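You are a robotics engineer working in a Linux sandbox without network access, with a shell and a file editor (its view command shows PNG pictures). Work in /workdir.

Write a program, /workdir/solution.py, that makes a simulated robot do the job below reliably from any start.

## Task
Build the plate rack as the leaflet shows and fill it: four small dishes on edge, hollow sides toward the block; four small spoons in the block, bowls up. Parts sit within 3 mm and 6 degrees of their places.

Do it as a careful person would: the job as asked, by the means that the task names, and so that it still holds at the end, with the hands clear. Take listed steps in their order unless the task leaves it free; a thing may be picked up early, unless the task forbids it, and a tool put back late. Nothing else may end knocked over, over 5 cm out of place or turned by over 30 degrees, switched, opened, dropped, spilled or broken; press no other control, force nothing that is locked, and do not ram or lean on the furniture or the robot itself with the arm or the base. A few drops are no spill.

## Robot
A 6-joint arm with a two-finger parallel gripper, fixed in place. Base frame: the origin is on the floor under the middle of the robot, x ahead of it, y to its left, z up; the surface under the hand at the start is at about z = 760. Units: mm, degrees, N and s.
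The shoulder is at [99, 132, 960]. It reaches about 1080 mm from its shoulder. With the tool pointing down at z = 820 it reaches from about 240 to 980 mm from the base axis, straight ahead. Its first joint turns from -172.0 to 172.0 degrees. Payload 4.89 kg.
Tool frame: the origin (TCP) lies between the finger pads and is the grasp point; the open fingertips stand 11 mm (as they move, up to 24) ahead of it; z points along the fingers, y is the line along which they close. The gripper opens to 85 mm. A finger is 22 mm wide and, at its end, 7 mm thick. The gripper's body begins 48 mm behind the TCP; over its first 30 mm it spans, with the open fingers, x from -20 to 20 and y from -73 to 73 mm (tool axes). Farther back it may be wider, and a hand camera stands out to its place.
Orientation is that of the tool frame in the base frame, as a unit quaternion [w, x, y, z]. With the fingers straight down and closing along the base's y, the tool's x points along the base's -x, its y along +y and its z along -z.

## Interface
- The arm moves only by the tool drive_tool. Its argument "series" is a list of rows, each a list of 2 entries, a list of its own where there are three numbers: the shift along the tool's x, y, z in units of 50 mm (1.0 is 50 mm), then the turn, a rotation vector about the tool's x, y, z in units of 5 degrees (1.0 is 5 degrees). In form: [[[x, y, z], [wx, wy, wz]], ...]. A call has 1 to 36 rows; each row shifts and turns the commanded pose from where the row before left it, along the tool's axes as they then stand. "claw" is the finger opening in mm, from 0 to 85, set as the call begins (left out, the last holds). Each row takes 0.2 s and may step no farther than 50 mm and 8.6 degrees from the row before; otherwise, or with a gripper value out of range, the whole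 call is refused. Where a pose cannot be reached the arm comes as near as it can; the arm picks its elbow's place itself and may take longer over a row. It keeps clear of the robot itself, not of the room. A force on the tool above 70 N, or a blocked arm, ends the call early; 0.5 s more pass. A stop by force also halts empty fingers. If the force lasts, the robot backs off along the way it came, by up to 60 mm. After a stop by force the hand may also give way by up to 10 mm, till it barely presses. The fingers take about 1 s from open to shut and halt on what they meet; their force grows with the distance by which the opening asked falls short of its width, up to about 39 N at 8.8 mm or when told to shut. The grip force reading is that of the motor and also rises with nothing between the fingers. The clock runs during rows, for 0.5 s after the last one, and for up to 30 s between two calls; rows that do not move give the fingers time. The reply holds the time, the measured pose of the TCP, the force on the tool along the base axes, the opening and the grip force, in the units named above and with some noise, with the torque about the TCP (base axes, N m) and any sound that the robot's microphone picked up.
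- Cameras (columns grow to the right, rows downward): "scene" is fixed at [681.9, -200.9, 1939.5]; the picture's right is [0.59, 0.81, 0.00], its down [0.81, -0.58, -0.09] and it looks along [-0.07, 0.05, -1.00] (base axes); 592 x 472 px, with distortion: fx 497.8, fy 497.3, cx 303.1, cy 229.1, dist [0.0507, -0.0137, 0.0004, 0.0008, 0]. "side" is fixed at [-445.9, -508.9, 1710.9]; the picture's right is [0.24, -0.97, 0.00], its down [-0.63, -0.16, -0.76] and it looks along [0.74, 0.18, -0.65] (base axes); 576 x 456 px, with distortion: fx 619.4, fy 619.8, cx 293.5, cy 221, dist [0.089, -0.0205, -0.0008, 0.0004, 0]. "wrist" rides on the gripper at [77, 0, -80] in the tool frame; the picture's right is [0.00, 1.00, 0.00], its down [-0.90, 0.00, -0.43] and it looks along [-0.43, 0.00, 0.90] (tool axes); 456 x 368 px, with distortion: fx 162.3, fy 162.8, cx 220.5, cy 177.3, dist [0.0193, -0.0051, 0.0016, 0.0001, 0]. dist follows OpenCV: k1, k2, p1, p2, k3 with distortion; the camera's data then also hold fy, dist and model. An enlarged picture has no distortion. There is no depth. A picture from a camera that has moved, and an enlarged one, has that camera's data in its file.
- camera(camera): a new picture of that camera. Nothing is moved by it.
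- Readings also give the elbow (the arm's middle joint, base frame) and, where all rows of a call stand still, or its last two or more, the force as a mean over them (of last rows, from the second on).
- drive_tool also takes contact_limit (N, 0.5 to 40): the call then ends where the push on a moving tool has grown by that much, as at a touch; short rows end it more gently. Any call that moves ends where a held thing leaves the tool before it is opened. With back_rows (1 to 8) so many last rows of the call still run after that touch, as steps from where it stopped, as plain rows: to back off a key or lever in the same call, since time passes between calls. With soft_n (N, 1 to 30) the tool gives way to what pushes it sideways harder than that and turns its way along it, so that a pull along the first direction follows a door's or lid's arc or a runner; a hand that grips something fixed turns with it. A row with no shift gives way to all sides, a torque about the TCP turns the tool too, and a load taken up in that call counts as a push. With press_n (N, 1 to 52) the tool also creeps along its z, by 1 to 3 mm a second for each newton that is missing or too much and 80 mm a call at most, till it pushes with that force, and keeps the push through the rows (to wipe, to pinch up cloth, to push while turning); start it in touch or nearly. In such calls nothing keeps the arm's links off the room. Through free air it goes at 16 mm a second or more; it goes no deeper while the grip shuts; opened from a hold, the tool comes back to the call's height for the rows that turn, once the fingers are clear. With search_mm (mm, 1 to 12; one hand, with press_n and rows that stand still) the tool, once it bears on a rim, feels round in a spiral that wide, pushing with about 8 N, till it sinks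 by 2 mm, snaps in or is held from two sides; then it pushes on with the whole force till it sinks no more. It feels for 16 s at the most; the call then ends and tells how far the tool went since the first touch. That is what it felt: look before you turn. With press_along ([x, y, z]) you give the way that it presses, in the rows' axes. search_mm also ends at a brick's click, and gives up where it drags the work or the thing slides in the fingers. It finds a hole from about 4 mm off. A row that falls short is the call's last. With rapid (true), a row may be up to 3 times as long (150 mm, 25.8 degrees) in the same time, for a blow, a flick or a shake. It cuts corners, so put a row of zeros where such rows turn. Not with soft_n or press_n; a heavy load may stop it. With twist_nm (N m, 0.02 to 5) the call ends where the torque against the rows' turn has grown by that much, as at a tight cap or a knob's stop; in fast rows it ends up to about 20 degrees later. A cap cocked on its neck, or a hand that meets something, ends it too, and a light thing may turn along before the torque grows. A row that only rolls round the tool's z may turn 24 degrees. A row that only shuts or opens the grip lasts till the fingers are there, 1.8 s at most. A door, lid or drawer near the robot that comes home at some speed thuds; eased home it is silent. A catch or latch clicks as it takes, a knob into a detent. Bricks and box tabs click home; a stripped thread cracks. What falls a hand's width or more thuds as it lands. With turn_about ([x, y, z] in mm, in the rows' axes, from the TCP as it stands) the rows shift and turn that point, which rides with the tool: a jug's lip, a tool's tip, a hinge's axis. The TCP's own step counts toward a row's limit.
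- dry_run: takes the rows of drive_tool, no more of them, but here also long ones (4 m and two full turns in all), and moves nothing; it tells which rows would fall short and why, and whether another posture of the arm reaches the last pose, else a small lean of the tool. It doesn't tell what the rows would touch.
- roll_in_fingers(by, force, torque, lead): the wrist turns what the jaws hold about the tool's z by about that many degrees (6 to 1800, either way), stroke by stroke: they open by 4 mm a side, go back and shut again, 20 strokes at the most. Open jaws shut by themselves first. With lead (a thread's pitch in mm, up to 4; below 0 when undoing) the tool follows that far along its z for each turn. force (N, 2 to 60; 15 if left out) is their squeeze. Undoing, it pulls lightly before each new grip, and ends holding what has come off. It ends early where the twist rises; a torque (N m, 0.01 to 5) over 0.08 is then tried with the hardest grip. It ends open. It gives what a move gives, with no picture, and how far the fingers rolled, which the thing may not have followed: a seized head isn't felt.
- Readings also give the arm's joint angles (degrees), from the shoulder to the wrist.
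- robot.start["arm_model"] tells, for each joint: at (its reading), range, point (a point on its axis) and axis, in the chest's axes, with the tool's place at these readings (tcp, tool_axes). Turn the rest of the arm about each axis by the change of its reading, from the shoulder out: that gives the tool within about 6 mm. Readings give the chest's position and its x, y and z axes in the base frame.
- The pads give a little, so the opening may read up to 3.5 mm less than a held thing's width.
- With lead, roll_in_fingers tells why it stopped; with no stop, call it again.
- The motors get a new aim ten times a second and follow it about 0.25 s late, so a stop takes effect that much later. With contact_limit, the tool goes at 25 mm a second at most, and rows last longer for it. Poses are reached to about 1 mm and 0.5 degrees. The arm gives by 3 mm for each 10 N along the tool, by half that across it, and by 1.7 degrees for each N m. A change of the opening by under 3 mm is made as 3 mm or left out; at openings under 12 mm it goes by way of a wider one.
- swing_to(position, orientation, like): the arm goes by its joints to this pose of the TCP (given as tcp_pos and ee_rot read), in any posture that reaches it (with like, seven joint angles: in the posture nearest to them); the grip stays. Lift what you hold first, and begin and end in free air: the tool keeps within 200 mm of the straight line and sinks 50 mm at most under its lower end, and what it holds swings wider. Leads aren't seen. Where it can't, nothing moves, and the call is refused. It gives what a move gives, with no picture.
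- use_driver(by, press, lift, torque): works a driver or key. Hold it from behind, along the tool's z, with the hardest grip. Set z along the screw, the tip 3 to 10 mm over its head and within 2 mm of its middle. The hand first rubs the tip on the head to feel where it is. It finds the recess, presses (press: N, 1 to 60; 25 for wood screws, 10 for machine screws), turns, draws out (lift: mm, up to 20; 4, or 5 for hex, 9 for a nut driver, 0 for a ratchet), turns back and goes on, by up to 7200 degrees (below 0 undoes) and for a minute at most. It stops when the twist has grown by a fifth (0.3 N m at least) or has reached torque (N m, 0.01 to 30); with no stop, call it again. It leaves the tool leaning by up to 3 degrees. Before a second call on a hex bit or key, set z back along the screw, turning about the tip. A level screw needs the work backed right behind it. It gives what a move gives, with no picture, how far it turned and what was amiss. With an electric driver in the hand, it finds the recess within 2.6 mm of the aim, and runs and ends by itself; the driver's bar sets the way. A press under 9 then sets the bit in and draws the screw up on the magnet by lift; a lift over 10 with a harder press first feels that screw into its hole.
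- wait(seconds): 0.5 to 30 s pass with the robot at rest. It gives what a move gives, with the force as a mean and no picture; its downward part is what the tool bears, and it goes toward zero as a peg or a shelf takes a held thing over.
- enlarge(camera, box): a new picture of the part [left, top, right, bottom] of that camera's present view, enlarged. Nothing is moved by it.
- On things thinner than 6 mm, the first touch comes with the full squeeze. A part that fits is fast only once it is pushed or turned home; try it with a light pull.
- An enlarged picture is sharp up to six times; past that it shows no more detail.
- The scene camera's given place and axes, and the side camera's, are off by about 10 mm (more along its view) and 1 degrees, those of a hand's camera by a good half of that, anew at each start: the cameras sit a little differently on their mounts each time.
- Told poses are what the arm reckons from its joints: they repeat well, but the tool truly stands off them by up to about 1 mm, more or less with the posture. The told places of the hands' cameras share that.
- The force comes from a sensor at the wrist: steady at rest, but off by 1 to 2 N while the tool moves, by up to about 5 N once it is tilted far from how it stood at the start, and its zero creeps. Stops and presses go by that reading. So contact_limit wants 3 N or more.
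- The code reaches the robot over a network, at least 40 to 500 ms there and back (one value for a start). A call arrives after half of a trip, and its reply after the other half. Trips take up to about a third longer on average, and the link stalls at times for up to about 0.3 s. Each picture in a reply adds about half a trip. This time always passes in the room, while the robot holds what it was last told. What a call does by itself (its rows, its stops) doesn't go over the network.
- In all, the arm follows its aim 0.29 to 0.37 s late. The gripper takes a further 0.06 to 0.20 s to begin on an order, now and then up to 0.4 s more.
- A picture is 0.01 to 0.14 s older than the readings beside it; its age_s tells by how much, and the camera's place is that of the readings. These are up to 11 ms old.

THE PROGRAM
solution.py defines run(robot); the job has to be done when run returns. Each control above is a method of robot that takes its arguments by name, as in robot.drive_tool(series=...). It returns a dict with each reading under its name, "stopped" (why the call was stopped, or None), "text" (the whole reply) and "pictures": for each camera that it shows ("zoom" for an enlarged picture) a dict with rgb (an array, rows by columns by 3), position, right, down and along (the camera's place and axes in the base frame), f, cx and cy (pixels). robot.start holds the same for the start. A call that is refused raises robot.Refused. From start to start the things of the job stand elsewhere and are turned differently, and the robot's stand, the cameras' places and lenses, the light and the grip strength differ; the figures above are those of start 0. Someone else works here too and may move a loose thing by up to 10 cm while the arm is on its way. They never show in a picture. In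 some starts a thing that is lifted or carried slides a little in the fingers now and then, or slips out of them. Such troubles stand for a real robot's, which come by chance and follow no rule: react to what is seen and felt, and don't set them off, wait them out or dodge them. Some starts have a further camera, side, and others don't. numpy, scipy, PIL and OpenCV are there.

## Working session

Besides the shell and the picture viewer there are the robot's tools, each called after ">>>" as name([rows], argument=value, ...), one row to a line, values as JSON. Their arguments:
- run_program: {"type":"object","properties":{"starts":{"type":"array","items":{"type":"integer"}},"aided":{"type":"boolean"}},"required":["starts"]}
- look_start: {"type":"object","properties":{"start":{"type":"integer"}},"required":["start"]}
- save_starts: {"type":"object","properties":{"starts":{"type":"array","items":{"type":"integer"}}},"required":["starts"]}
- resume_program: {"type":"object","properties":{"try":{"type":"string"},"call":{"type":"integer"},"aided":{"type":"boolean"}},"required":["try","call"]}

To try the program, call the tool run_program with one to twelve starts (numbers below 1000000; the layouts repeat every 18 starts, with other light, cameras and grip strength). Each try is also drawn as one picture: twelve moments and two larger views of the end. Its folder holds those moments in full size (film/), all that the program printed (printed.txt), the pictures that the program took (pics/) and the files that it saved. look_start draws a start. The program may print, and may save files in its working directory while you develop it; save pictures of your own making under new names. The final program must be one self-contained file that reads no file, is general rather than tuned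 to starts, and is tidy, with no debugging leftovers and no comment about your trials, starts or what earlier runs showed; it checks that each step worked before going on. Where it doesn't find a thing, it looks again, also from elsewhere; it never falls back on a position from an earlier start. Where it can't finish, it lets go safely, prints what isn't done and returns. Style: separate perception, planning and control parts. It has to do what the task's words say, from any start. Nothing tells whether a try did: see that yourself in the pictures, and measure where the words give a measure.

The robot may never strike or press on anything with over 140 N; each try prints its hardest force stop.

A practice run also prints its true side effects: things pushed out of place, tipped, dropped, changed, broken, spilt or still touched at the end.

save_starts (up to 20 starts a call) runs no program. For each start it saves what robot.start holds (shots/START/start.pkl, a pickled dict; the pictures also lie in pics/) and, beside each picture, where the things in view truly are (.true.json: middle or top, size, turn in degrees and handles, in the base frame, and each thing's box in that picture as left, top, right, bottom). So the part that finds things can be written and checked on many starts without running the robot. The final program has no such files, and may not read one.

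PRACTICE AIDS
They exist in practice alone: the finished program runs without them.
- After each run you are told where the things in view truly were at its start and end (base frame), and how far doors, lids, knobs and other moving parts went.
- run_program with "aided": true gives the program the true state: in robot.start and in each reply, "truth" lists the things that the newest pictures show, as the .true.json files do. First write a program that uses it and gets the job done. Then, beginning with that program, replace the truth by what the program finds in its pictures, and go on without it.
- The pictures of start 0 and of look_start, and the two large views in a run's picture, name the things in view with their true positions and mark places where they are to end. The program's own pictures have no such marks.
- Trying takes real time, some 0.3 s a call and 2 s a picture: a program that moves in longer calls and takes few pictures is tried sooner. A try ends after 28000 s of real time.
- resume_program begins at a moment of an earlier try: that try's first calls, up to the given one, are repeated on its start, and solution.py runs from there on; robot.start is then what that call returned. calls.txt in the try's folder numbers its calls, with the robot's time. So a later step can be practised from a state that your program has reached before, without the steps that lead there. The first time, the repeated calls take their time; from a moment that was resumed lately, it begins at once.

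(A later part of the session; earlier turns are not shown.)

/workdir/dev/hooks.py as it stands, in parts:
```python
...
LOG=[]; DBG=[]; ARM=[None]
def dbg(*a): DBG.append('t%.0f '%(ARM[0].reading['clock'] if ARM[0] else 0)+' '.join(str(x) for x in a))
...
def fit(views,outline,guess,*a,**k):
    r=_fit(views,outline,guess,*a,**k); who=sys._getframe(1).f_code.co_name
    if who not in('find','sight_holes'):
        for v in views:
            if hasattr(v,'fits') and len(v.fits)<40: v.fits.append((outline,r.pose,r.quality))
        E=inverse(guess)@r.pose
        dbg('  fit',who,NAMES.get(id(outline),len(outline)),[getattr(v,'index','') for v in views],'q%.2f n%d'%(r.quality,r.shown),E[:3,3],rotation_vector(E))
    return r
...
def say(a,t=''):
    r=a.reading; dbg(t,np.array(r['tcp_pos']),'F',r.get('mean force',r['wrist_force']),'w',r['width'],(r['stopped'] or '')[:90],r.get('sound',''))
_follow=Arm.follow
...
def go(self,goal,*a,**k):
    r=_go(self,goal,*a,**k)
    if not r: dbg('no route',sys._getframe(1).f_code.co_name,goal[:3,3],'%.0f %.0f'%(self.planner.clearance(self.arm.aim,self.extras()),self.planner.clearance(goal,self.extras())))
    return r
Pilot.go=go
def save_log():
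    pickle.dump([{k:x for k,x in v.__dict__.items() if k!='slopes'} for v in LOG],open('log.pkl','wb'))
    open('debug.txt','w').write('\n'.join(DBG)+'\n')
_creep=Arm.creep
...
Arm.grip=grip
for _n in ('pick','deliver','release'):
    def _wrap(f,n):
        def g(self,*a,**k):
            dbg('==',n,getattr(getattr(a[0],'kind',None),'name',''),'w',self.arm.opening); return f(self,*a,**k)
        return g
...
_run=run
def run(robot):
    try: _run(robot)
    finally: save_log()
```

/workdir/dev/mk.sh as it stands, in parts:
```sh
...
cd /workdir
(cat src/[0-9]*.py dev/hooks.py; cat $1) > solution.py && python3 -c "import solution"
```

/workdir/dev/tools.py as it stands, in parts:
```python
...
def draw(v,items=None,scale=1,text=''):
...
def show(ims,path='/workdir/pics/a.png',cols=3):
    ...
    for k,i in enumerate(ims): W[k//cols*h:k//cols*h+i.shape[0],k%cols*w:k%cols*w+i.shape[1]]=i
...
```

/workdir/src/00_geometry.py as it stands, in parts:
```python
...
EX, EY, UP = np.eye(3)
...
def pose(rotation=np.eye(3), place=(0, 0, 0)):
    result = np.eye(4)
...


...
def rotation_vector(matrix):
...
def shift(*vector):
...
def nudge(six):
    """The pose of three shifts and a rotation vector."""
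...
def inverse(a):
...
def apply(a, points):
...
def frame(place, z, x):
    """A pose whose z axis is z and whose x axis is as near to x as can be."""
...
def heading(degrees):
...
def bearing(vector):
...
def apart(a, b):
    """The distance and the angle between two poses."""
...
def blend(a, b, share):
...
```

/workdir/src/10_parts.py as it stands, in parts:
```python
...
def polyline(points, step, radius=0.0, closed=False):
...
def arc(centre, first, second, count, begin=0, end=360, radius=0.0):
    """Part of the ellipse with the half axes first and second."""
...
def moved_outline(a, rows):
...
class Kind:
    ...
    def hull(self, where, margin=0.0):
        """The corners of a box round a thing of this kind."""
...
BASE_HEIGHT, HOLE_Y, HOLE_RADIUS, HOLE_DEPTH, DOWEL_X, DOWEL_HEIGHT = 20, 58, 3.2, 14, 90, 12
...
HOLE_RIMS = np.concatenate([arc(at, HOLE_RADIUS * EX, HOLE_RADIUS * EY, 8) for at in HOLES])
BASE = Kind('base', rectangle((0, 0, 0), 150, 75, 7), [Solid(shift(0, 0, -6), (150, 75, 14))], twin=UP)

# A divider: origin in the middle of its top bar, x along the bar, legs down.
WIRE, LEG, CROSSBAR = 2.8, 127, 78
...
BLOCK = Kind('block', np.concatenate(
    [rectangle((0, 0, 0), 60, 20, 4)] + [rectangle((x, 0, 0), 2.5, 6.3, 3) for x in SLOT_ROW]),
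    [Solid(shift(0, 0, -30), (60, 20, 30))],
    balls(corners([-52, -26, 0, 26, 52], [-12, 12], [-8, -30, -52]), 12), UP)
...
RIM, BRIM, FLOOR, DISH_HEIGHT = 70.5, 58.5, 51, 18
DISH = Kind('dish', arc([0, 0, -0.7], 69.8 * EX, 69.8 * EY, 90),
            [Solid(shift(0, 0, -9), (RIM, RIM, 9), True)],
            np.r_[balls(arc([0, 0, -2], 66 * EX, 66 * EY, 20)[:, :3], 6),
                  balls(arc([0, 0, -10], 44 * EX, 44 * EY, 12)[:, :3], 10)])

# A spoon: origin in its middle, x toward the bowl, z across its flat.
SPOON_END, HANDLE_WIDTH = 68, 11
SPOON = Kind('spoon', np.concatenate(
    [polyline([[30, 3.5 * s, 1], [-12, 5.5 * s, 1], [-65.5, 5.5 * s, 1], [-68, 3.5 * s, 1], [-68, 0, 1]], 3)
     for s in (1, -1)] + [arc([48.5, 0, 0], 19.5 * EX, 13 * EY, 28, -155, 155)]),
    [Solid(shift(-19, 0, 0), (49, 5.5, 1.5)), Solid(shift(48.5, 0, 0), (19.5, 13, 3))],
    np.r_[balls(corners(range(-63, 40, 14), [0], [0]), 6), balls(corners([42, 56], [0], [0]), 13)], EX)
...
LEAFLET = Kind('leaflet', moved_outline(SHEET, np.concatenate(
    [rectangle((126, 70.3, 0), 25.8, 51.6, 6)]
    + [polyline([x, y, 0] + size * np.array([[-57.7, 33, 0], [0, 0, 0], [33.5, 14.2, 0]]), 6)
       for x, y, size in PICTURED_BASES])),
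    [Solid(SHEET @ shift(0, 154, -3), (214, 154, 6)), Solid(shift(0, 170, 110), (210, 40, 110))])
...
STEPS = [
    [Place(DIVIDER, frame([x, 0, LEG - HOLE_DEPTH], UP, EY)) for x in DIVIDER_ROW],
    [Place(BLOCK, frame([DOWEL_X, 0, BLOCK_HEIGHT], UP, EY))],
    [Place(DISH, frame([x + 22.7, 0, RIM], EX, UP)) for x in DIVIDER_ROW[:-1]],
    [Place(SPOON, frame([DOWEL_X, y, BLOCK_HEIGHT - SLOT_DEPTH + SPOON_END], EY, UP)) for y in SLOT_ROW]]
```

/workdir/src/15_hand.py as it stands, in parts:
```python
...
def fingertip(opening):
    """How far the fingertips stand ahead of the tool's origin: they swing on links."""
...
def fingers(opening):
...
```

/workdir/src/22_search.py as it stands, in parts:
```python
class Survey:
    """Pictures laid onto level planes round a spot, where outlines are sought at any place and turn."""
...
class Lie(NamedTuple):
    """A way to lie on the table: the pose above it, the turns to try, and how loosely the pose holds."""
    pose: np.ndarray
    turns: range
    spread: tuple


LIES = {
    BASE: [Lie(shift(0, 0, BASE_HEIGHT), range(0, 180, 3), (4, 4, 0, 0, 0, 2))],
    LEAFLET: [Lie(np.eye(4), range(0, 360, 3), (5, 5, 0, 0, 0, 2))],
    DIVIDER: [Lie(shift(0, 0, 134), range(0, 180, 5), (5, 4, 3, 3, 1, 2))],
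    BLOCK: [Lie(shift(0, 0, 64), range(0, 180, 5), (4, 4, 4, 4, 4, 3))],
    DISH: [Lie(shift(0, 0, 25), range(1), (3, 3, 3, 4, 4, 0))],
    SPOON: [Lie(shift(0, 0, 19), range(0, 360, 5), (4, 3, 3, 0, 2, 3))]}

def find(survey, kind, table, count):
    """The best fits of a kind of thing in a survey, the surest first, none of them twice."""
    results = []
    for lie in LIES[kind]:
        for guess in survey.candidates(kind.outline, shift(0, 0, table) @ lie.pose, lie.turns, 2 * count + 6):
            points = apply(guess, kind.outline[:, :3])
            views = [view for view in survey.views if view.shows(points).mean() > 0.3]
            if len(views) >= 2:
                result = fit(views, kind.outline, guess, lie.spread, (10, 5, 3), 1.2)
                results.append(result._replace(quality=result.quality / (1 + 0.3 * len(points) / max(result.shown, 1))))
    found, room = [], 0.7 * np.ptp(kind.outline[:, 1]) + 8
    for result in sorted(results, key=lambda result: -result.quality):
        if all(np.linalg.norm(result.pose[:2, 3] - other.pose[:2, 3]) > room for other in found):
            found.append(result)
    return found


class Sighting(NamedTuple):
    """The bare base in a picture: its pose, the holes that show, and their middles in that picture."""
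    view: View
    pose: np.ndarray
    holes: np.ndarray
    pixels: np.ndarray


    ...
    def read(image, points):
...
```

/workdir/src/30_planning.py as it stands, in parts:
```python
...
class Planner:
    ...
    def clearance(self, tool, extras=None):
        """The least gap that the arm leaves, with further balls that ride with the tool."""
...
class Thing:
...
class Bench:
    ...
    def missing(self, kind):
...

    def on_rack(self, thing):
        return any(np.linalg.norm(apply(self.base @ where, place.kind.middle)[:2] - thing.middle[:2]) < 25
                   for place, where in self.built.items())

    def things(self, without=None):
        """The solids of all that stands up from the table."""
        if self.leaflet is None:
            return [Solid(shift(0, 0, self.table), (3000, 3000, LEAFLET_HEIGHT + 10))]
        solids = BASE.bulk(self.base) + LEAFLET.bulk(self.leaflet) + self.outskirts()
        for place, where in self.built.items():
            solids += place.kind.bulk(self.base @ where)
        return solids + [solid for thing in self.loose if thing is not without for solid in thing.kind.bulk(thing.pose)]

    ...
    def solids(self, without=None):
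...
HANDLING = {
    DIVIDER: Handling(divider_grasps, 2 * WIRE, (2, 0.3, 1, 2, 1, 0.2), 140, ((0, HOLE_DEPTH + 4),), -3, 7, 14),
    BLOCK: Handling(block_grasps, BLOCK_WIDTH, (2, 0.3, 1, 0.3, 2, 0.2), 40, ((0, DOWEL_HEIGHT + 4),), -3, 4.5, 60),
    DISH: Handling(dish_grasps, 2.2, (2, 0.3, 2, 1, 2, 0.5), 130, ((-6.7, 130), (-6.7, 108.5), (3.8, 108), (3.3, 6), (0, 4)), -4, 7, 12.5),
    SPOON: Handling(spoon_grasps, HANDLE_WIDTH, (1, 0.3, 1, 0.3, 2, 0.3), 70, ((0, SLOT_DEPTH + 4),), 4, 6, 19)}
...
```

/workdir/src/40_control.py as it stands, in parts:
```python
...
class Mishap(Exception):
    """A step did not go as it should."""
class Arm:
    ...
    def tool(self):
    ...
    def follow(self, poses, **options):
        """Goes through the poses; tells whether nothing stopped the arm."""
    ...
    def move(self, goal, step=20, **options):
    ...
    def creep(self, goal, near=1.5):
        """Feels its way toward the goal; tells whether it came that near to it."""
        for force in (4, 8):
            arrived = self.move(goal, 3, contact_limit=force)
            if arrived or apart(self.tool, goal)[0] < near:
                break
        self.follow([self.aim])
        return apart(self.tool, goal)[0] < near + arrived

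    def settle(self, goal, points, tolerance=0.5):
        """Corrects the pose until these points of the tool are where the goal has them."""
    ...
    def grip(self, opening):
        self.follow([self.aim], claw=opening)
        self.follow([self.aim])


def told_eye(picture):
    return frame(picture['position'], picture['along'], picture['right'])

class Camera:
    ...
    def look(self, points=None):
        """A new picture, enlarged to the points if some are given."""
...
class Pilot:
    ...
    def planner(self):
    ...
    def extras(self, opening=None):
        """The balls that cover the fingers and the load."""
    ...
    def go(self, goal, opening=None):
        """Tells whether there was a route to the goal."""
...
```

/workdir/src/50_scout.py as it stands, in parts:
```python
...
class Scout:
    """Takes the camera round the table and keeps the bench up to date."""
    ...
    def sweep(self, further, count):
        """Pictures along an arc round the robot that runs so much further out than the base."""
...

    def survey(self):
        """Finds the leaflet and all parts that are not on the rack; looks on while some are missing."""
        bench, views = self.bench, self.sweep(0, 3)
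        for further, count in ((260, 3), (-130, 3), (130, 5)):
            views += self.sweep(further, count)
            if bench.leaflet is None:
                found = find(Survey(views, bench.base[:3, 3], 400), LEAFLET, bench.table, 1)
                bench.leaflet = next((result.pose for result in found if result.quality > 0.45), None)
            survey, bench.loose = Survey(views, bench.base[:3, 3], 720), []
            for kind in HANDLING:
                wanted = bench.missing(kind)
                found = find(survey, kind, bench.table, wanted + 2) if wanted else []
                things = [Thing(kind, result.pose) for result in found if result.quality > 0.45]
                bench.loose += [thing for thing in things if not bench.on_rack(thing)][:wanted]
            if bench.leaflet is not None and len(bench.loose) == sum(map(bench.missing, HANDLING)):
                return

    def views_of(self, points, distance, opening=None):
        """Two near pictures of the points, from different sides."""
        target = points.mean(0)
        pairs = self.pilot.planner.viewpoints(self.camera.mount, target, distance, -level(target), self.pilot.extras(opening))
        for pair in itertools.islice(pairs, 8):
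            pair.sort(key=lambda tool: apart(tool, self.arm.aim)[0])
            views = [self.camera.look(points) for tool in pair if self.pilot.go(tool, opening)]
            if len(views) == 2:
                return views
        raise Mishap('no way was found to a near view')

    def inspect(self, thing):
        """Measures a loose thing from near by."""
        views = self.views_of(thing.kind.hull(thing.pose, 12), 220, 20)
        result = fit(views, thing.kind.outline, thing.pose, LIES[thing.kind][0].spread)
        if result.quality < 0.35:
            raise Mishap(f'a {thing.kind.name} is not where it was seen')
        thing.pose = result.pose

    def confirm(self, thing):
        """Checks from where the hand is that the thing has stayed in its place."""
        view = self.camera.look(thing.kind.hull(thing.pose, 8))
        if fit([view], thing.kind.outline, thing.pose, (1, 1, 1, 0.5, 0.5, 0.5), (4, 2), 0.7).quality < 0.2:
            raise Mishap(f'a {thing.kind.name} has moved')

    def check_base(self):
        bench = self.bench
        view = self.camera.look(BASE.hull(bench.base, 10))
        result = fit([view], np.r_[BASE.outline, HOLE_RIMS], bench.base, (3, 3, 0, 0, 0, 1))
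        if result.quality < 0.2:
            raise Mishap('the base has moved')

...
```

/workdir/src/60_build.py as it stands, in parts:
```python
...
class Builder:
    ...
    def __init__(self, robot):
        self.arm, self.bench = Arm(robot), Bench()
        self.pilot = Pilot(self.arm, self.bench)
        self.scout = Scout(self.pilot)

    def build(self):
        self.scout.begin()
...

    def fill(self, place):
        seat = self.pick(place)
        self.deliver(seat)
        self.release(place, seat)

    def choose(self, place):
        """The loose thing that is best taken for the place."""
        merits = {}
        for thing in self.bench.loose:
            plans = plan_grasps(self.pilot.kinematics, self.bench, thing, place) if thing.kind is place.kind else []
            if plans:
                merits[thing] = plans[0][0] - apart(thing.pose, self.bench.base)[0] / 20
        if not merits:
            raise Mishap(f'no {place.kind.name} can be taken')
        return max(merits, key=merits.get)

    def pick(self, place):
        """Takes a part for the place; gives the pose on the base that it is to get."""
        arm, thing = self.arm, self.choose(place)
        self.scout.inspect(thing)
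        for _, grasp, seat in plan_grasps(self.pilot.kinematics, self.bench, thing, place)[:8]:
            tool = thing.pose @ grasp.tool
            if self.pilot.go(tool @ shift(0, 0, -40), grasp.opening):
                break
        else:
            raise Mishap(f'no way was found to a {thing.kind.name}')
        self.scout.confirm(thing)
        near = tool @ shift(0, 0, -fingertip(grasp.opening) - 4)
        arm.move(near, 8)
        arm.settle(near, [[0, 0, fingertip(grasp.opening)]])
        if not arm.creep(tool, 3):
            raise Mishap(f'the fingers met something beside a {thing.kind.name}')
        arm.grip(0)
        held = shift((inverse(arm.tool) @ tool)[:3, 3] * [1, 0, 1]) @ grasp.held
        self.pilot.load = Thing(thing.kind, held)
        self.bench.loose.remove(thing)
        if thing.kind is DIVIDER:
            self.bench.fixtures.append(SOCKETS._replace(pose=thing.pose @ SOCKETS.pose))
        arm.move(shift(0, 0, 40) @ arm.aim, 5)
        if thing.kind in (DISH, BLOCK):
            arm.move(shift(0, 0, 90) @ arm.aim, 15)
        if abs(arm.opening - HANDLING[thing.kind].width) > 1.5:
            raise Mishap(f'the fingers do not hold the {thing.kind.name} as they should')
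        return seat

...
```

View /workdir/pics/a.png

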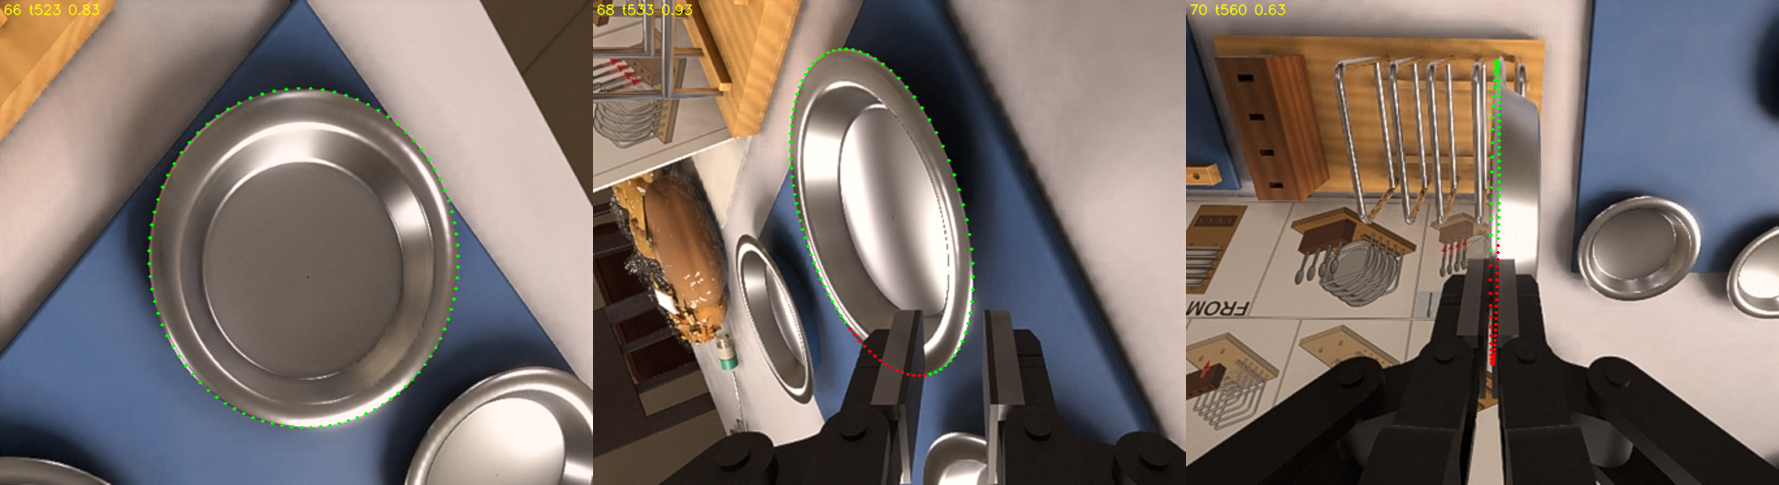

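```bash
cd /workdir; python3 - <<'E'
p='src/10_parts.py'; s=open(p).read()
s=s.replace('''# A divider: origin''','''
def base_silhouette(eye):
    """The base's outline from an eye given in its axes: where a side shows, its lower edge."""
    rows = BASE.outline.copy()
    rows[((eye - rows[:, :3]) * np.cross(rows[:, 3:6], UP)).sum(1) > 0, 2] -= BASE_HEIGHT
    return rows


# A divider: origin''')
s=s.replace('''# A spoon: origin''','''
def dish_profile(eye):
    """What shows of a dish from an eye in its rim's plane, given in its axes: its wall's sides and its floor."""
    facing, half = bearing(eye), np.degrees(np.arccos(BRIM / np.hypot(*eye[:2])))
    walls = [polyline([BRIM * heading(degrees) - 1.5 * UP, FLOOR * heading(degrees) - DISH_HEIGHT * UP], 1.5)[1:-1]
             for degrees in (facing - half, facing + half)]
    return np.concatenate(walls + [arc(-DISH_HEIGHT * UP, FLOOR * EX, FLOOR * EY, 24, facing - half + 12, facing + half - 12)])


# A spoon: origin''')
open(p,'w').write(s)

p='src/22_search.py'; s=open(p).read()
s=s.replace('''class Sighting(NamedTuple):''','''def fit_base(view, base):
    """The base near the pose that it had; its ends must fit by themselves, since all else repeats along it."""
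    rows = base_silhouette(apply(inverse(base), view.eye[:3, 3]))
    result = fit([view], np.r_[rows, HOLE_RIMS], base, (3, 3, 0, 0, 0, 1))
    ends = fit([view], rows[rows[:, 4] != 0], result.pose, (0.5, 0, 0, 0, 0, 0), (3,), 1)
    return result._replace(quality=min(result.quality, ends.quality + 0.1))


def fit_load(view, load, play):
    """How a thing sits in the fingers; if it is not near where it sat, it is sought further off."""
    about, spread = view.tool @ shift(0, 0, 12), np.array(play)

    def attempt(slip, spread, reaches):
        guess = about @ nudge(slip) @ inverse(about) @ view.tool @ load.pose
        outline = dish_profile(apply(inverse(guess), view.eye[:3, 3])) if load.kind is DISH else load.kind.outline
        return fit([view], outline, guess, spread, reaches, about=about)

    best = attempt(np.zeros(6), spread, (8, 3, 1.5))
    if best.quality < 0.55:
        slips = [np.eye(6)[axis] * degrees for axis in (3, 4) if play[axis] > 1.5 for degrees in range(-48, 49, 12)]
        wide = max((attempt(slip, spread * np.where(spread > 0.6, 3, 1), (20, 8, 3, 1.5)) for slip in slips),
                   key=lambda result: result.quality * np.sqrt(min(result.shown / max(best.shown, 1), 1)))
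        best = wide if wide.quality > best.quality + 0.1 else best
    return best._replace(pose=inverse(view.tool) @ best.pose)


class Sighting(NamedTuple):''')
open(p,'w').write(s)

p='src/30_planning.py'; s=open(p).read()
s=s.replace("(2, 0.3, 2, 1, 2, 0.5), 130, ((-6.7, 130), (-6.7, 108.5), (3.8, 108), (3.3, 6), (0, 4)), -4, 7, 12.5)",
            "(0, 0.3, 0, 0.5, 2, 0.5), 135, ((-6.7, 128), (-6.7, 108.5), (3.8, 108), (3.3, 14), (0, 12)), -4, 14, 12.5)")
open(p,'w').write(s)

p='src/50_scout.py'; s=open(p).read()
a=s.index("    def survey("); b=s.index("    def views_of(")
s=s[:a]+'''    def survey(self):
        """Finds the leaflet, the base and all parts that are not on it; looks on while some are missing."""
        bench, views = self.bench, self.sweep(0, 3)
        for further, count in ((260, 3), (-130, 3), (400, 3)):
            views += self.sweep(further, count)
            survey, near = Survey(views, bench.base[:3, 3], 720), Survey(views, bench.base[:3, 3], 400)
            if bench.leaflet is None:
                bench.leaflet = next((result.pose for result in find(near, LEAFLET, bench.table, 1)), None)
            bench.loose = []
            for kind in HANDLING if bench.leaflet is not None else []:
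                found = find(survey, kind, bench.table, bench.missing(kind) + 2) if bench.missing(kind) else []
                things = [Thing(kind, result.pose) for result in found]
                bench.loose += [thing for thing in things if bench.at_hand(thing)][:bench.missing(kind)]
            if len(bench.loose) == sum(map(bench.missing, HANDLING)):
                return

    def find_base(self):
        """Measures the base anew, with whatever is on it."""
        bench = self.bench
        found = find(Survey(self.sweep(0, 1), bench.base[:3, 3], 400), BASE, bench.table, 1)
        if not found:
            raise Mishap('the base was not found again')
        bench.base = min((found[0].pose @ twin for twin in BASE.twins), key=lambda where: apart(where, bench.base)[1])
        first, second = (fit_base(view, bench.base).pose for view in self.views_of(BASE.hull(bench.base, 10), 330))
        bench.base = blend(first, second, 0.5)

'''+s[b:]
a=s.index("    def check_base(")
s=s[:a]+'''    def sight_rack(self, kind):
        """The base's pose as it shows from here, judged by what the load has to meet."""
        bench = self.bench
        if kind is SPOON:
            seat = bench.built[STEPS[1][0]]
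            view = self.camera.look(BLOCK.hull(bench.base @ seat, 10))
            result = fit([view], moved_outline(seat, BLOCK.outline), bench.base, (2, 2, 0, 0, 0, 1), about=bench.base @ seat)
        else:
            result = fit_base(self.camera.look(BASE.hull(bench.base, 10)), bench.base)
        if result.quality < 0.25 or np.abs(BASE.hull(result.pose) - BASE.hull(bench.base)).max() > 6:
            raise Mishap('the base has moved')
        return result.pose

    def check_load(self):
        """Measures how the load sits in the fingers."""
        load = self.pilot.load
        result = fit_load(self.camera.look(load.kind.hull(self.arm.tool @ load.pose, 25)), load, HANDLING[load.kind].play)
        if result.quality < 0.3:
            raise Mishap(f'the {load.kind.name} is not seen in the fingers')
        load.pose = result.pose

    def sees(self, kind, where):
        """Tells whether a part stands at that pose; in doubt it looks from two more sides."""
        points, spread = kind.hull(where, 10), (2, 2, 2, 2, 2, 2)
        return (fit([self.camera.look(points)], kind.outline, where, spread, tolerance=0.7).quality > 0.35
                or fit(self.views_of(points, 240), kind.outline, where, spread, tolerance=0.7).quality > 0.3)
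'''
s=s.replace('''        if result.quality < 0.35:
            raise Mishap(f'a {thing''','''        if result.quality < 0.4:
            raise Mishap(f'a {thing''').replace(".quality < 0.2:\n            raise Mishap(f'a {thing.kind.name} has moved')",".quality < 0.35:\n            raise Mishap(f'a {thing.kind.name} has moved')")
open(p,'w').write(s)

p='src/30_planning.py'; s=open(p).read()
a=s.index("    def on_rack("); b=s.index("    def things(")
s=s[:a]+'''    def at_hand(self, thing):
        """Tells whether a thing that was seen is loose, and not in the clutter behind the leaflet."""
        return apply(inverse(self.leaflet), thing.middle)[1] < 250 and all(
            np.linalg.norm(apply(self.base @ where, place.kind.middle) - thing.middle) > 22 for place, where in self.built.items())

'''+s[b:]
open(p,'w').write(s)

p='src/22_search.py'; s=open(p).read()
s=s.replace('''    """A way to lie on the table: the pose above it, the turns to try, and how loosely the pose holds."""
    pose: np.ndarray
    turns: range
    spread: tuple
''','''    """A way to lie on the table: the pose above it, the turns to try, how loosely the pose holds,
    and the least quality of a true fit."""
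    pose: np.ndarray
    turns: range
    spread: tuple
    least: float
''')
for k,v in (('(4, 4, 0, 0, 0, 2)',.45),('(5, 5, 0, 0, 0, 2)',.45),('(5, 4, 3, 3, 1, 2)',.42),('(4, 4, 4, 4, 4, 3)',.52),('(3, 3, 3, 4, 4, 0)',.45),('(4, 3, 3, 0, 2, 3)',.55)):
    s=s.replace(k+')',k+', %g)'%v)
s=s.replace('''                results.append(result._replace(quality=result.quality / (1 + 0.3 * len(points) / max(result.shown, 1))))''',
'''                quality = result.quality / (1 + 0.3 * len(points) / max(result.shown, 1))
                if quality > lie.least:
                    results.append(result._replace(quality=quality))''')
open(p,'w').write(s)

p='src/60_build.py'; s=open(p).read()
a=s.index("    def fill("); b=s.index("    def choose(")
s=s[:a]+'''    def fill(self, place):
        for attempt in range(8):
            try:
                if attempt:
                    self.recover(give_back=attempt % 3 == 0)
                if not self.pilot.load:
                    self.pick(place)
                self.deliver(place)
                self.release(place)
                return
            except Mishap as mishap:
                print(f'{place.kind.name.capitalize()}: {mishap}.')
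        raise Mishap(f'a {place.kind.name} could not be set in')

    def holds(self):
        load = self.pilot.load
        return load is not None and abs(self.arm.opening - HANDLING[load.kind].width) < 1.5

    def recover(self, give_back):
        """Gets clear, and looks anew at whatever may have changed."""
        arm = self.arm
        arm.rest()
        if not self.holds():
            self.let_go(arm.opening + 10)
        arm.move(shift(0, 0, np.clip(self.bench.table + 300 - arm.aim[2, 3], 0, 130)) @ arm.aim, 10)
        self.scout.find_base()
        if self.pilot.load and give_back:
            self.give_back()
        if not self.pilot.load:
            self.scout.survey()

    def let_go(self, opening):
        self.arm.grip(min(opening, 85))
        self.pilot.load = None
        self.arm.move(self.arm.aim @ shift(0, 0, -45), 9)

    def give_back(self):
        """Sets the load down where it was taken."""
        kind = self.pilot.load.kind
        if self.pilot.go(shift(0, 0, 130) @ self.origin):
            self.arm.creep(self.origin)
            self.let_go(HANDLING[kind].release)

'''+s[b:]
s=s.replace('''        """Takes a part for the place; gives the pose on the base that it is to get."""
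''','')
s=s.replace("for _, grasp, seat in plan_grasps","for _, grasp, self.seat in plan_grasps")
s=s.replace('''        self.pilot.load = Thing(thing.kind, held)
''','''        self.pilot.load, self.origin = Thing(thing.kind, held), arm.tool
''')
a=s.index("        if abs(arm.opening - HANDLING[thing.kind].width) > 1.5:"); b=s.index("def run(")
s=s[:a]+'''        if not self.holds():
            raise Mishap('it is not in the fingers as it should be')

    def deliver(self, place):
        arm, load, handling, base = self.arm, self.pilot.load, HANDLING[place.kind], self.bench.base

        def carrying(along, up, across=0.0):
            return base @ shift(along, across, up) @ self.seat @ inverse(load.pose)

        along, up = handling.way_in[0]
        if not self.pilot.go(carrying(along, handling.hover)):
            raise Mishap('no way was found to carry it')
        if handling.hover > up + 60:
            self.scout.check_load()
            if not (self.pilot.go(carrying(along, handling.hover)) and self.pilot.go(carrying(along, up + 10))):
                raise Mishap('no way was found to lower it')
        base = self.scout.sight_rack(place.kind)
        self.scout.check_load()
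        for along, up in handling.way_in:
            if not arm.creep(carrying(along, up), 4):
                raise Mishap('it met something on its way in')
        foot = load.kind.hull(load.pose)
        foot = foot[np.argsort(apply(arm.tool, foot)[:, 2])[:4]]
        for dx, dy in ((0, 0), (0, 1.5), (0, -1.5), (1.5, 0), (-1.5, 0)):
            arm.move(carrying(dx, up, dy), 6)
            arm.settle(carrying(dx, up, dy), foot)
            arrived = arm.creep(carrying(dx, handling.short, dy), handling.slack)
            if not self.holds():
                raise Mishap('it has left the fingers')
            if arrived:
                return
        raise Mishap('it does not go in')

    def release(self, place):
        self.let_go(HANDLING[place.kind].release)
        self.bench.built[place] = self.seat
        if place.kind is not DISH and not self.scout.sees(place.kind, self.bench.base @ self.seat):
            del self.bench.built[place]
            raise Mishap('it is not in its place')


'''+s[b:]
s=s.replace('''        self.scout = Scout(self.pilot)
''','''        self.scout = Scout(self.pilot)
        self.seat = self.origin = None
''')
open(p,'w').write(s)
p='src/40_control.py'; s=open(p).read()
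s=s.replace('''        self.follow([self.aim])
        return apart''','''        self.rest()
        return apart''').replace('''        self.follow([self.aim], claw=opening)
        self.follow([self.aim])
''','''        self.follow([self.aim], claw=opening)
        self.rest()

    def rest(self):
        self.follow([self.aim])
''')
open(p,'w').write(s)

p='dev/hooks.py'; s=open(p).read()
s=s.replace("if who not in('find','sight_holes'):","if who not in('find','sight_holes') and not (who=='attempt' and len(a[1])>3):")
s=s.replace("self.planner.clearance(goal,self.extras())))\n","self.planner.clearance(goal,self.extras()))); STUCK.append(([tuple(x) for x in self.bench.solids()],self.arm.aim,goal,self.extras(*a)))\n")
s=s.replace("LOG=[];","STUCK=[]; LOG=[];").replace("def save_log():\n","def save_log():\n    pickle.dump(STUCK,open('stuck.pkl','wb'))\n")
s=s.replace("(r['stopped'] or '')[:90]","('force' if 'as much as was asked' in (r['stopped'] or '') else r['stopped'] or '')")
s=s.replace("for _n in ('pick','deliver','release'):","for _n in ('pick','deliver','release','recover'):").replace("getattr(getattr(a[0],'kind',None),'name','')","a[0].kind.name if a else ''")
s+='''_fl=fit_load
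def fit_load(view,load,play):
    r=_fl(view,load,play); E=r.pose@inverse(load.pose); dbg('  load q%.2f'%r.quality,apply(E,[0,0,12])-[0,0,12],rotation_vector(E))
    o=dish_profile(apply(inverse(view.tool@r.pose),view.eye[:3,3])) if load.kind is DISH else load.kind.outline
    view.fits[:]=[(o,view.tool@r.pose,r.quality)]; return r
_print=print
def print(*a): dbg('!!',*a); _print('t%.0f'%ARM[0].reading['clock'],*a)
'''
open(p,'w').write(s)
E
dev/mk.sh dev/none.py
cat > dev/t15.py <<'E'
exec(open('dev/t7.py').read().split('\nX')[0])
ims=[]
for run in ('021_start3','021_start9','021_start12'):
  L=load(run)
  for v in L:
    if v.caller=='check_base':
        B=v.fits[0][1]; r=fit_base(v,B@shift(1,1,0)); w=fit_base(v,B@shift(30,0,0)); print(run,v.index,'%.2f %.2f | shifted %.2f'%(v.fits[0][2],r.quality,w.quality),r.pose[:2,3],'%.2f'%bearing(r.pose[:3,0]))
    if v.caller=='check_load':
        o,P,q=v.fits[0]; kind={len(k.outline):k for k in HANDLING}[len(o)]
        if kind is DISH or q<.4:
            if kind is DISH: P=v.tool@frame([0,-np.sign((inverse(v.tool)@P)[1,2])*-1,fingertip(2)+BRIM+.5],np.sign((inverse(v.tool)@P)[1,2])*EY,-UP)
            t=time.time(); r=fit_load(v,Thing(kind,inverse(v.tool)@P),HANDLING[kind].play); E=r.pose@inverse(inverse(v.tool)@P)
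            print('   load',kind.name,'%.2f %.2f'%(q,r.quality),apply(E,[0,0,12])-[0,0,12],rotation_vector(E),'%.1fs'%(time.time()-t))
            ims.append(draw(v,[(dish_profile(apply(inverse(v.tool@r.pose),v.eye[:3,3])) if kind is DISH else o,v.tool@r.pose)],1.2))
show(ims[:6])
E
python3 dev/t15.py
```

```text
021_start3 29 0.77 0.78 | shifted 0.16 [ 544.65 -233.67] -135.03
021_start3 36 0.73 0.73 | shifted 0.40 [ 545.12 -233.42] -135.05
021_start3 43 0.63 0.63 | shifted 0.24 [ 545.28 -233.53] -135.07
021_start3 50 0.62 0.62 | shifted 0.51 [ 544.87 -233.34] -135.08
021_start3 57 0.53 0.53 | shifted 0.18 [ 544.79 -233.46] -135.11
021_start3 63 0.51 0.51 | shifted 0.11 [ 545.09 -233.35] -135.07
021_start3 69 0.41 0.41 | shifted 0.28 [ 545.39 -232.86] -135.13
   load dish 0.63 0.68 [ 0.    0.07 -0.  ] [-0.28 -0.92  0.31] 0.0s
021_start9 47 0.72 0.73 | shifted 0.16 [ 684.55 -305.12] -135.34
021_start9 54 0.72 0.72 | shifted 0.30 [ 684.68 -304.9 ] -135.42
021_start9 61 0.66 0.66 | shifted 0.27 [ 684.74 -304.98] -135.44
021_start9 68 0.65 0.65 | shifted 0.22 [ 684.9  -305.21] -135.45
021_start9 75 0.64 0.64 | shifted 0.14 [ 685.07 -305.08] -135.46
021_start9 81 0.54 0.54 | shifted 0.12 [ 685.45 -305.32] -135.47
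021_start9 87 0.41 0.41 | shifted 0.34 [ 680.9  -307.33] -135.63
   load dish 0.66 0.58 [ 0.   -0.35 -0.  ] [ 0.56 -1.2  -0.3 ] 0.0s
021_start9 93 0.45 0.45 | shifted 0.20 [ 684.85 -303.57] -135.63
   load dish 0.66 0.65 [-0.   -0.36 -0.  ] [ 0.57  0.02 -0.35] 0.0s
   load divider 0.20 0.57 [ 0.68  0.07 -1.73] [52.8   3.97 -1.64] 0.3s
021_start12 29 0.68 0.68 | shifted 0.24 [ 451.13 -271.16] -130.60
   load divider 0.20 0.55 [ 1.42  0.09 -0.7 ] [52.78  4.07 -1.68] 0.3s
021_start12 36 0.63 0.63 | shifted 0.21 [ 451.29 -271.28] -130.59
   load divider 0.19 0.47 [-0.27  0.03 -1.13] [52.95  3.67 -1.59] 0.3s
021_start12 43 0.65 0.65 | shifted 0.24 [ 451.48 -271.47] -130.58
   load divider 0.26 0.57 [ 0.74 -0.11 -0.23] [53.05  4.29 -1.88] 0.3s
```

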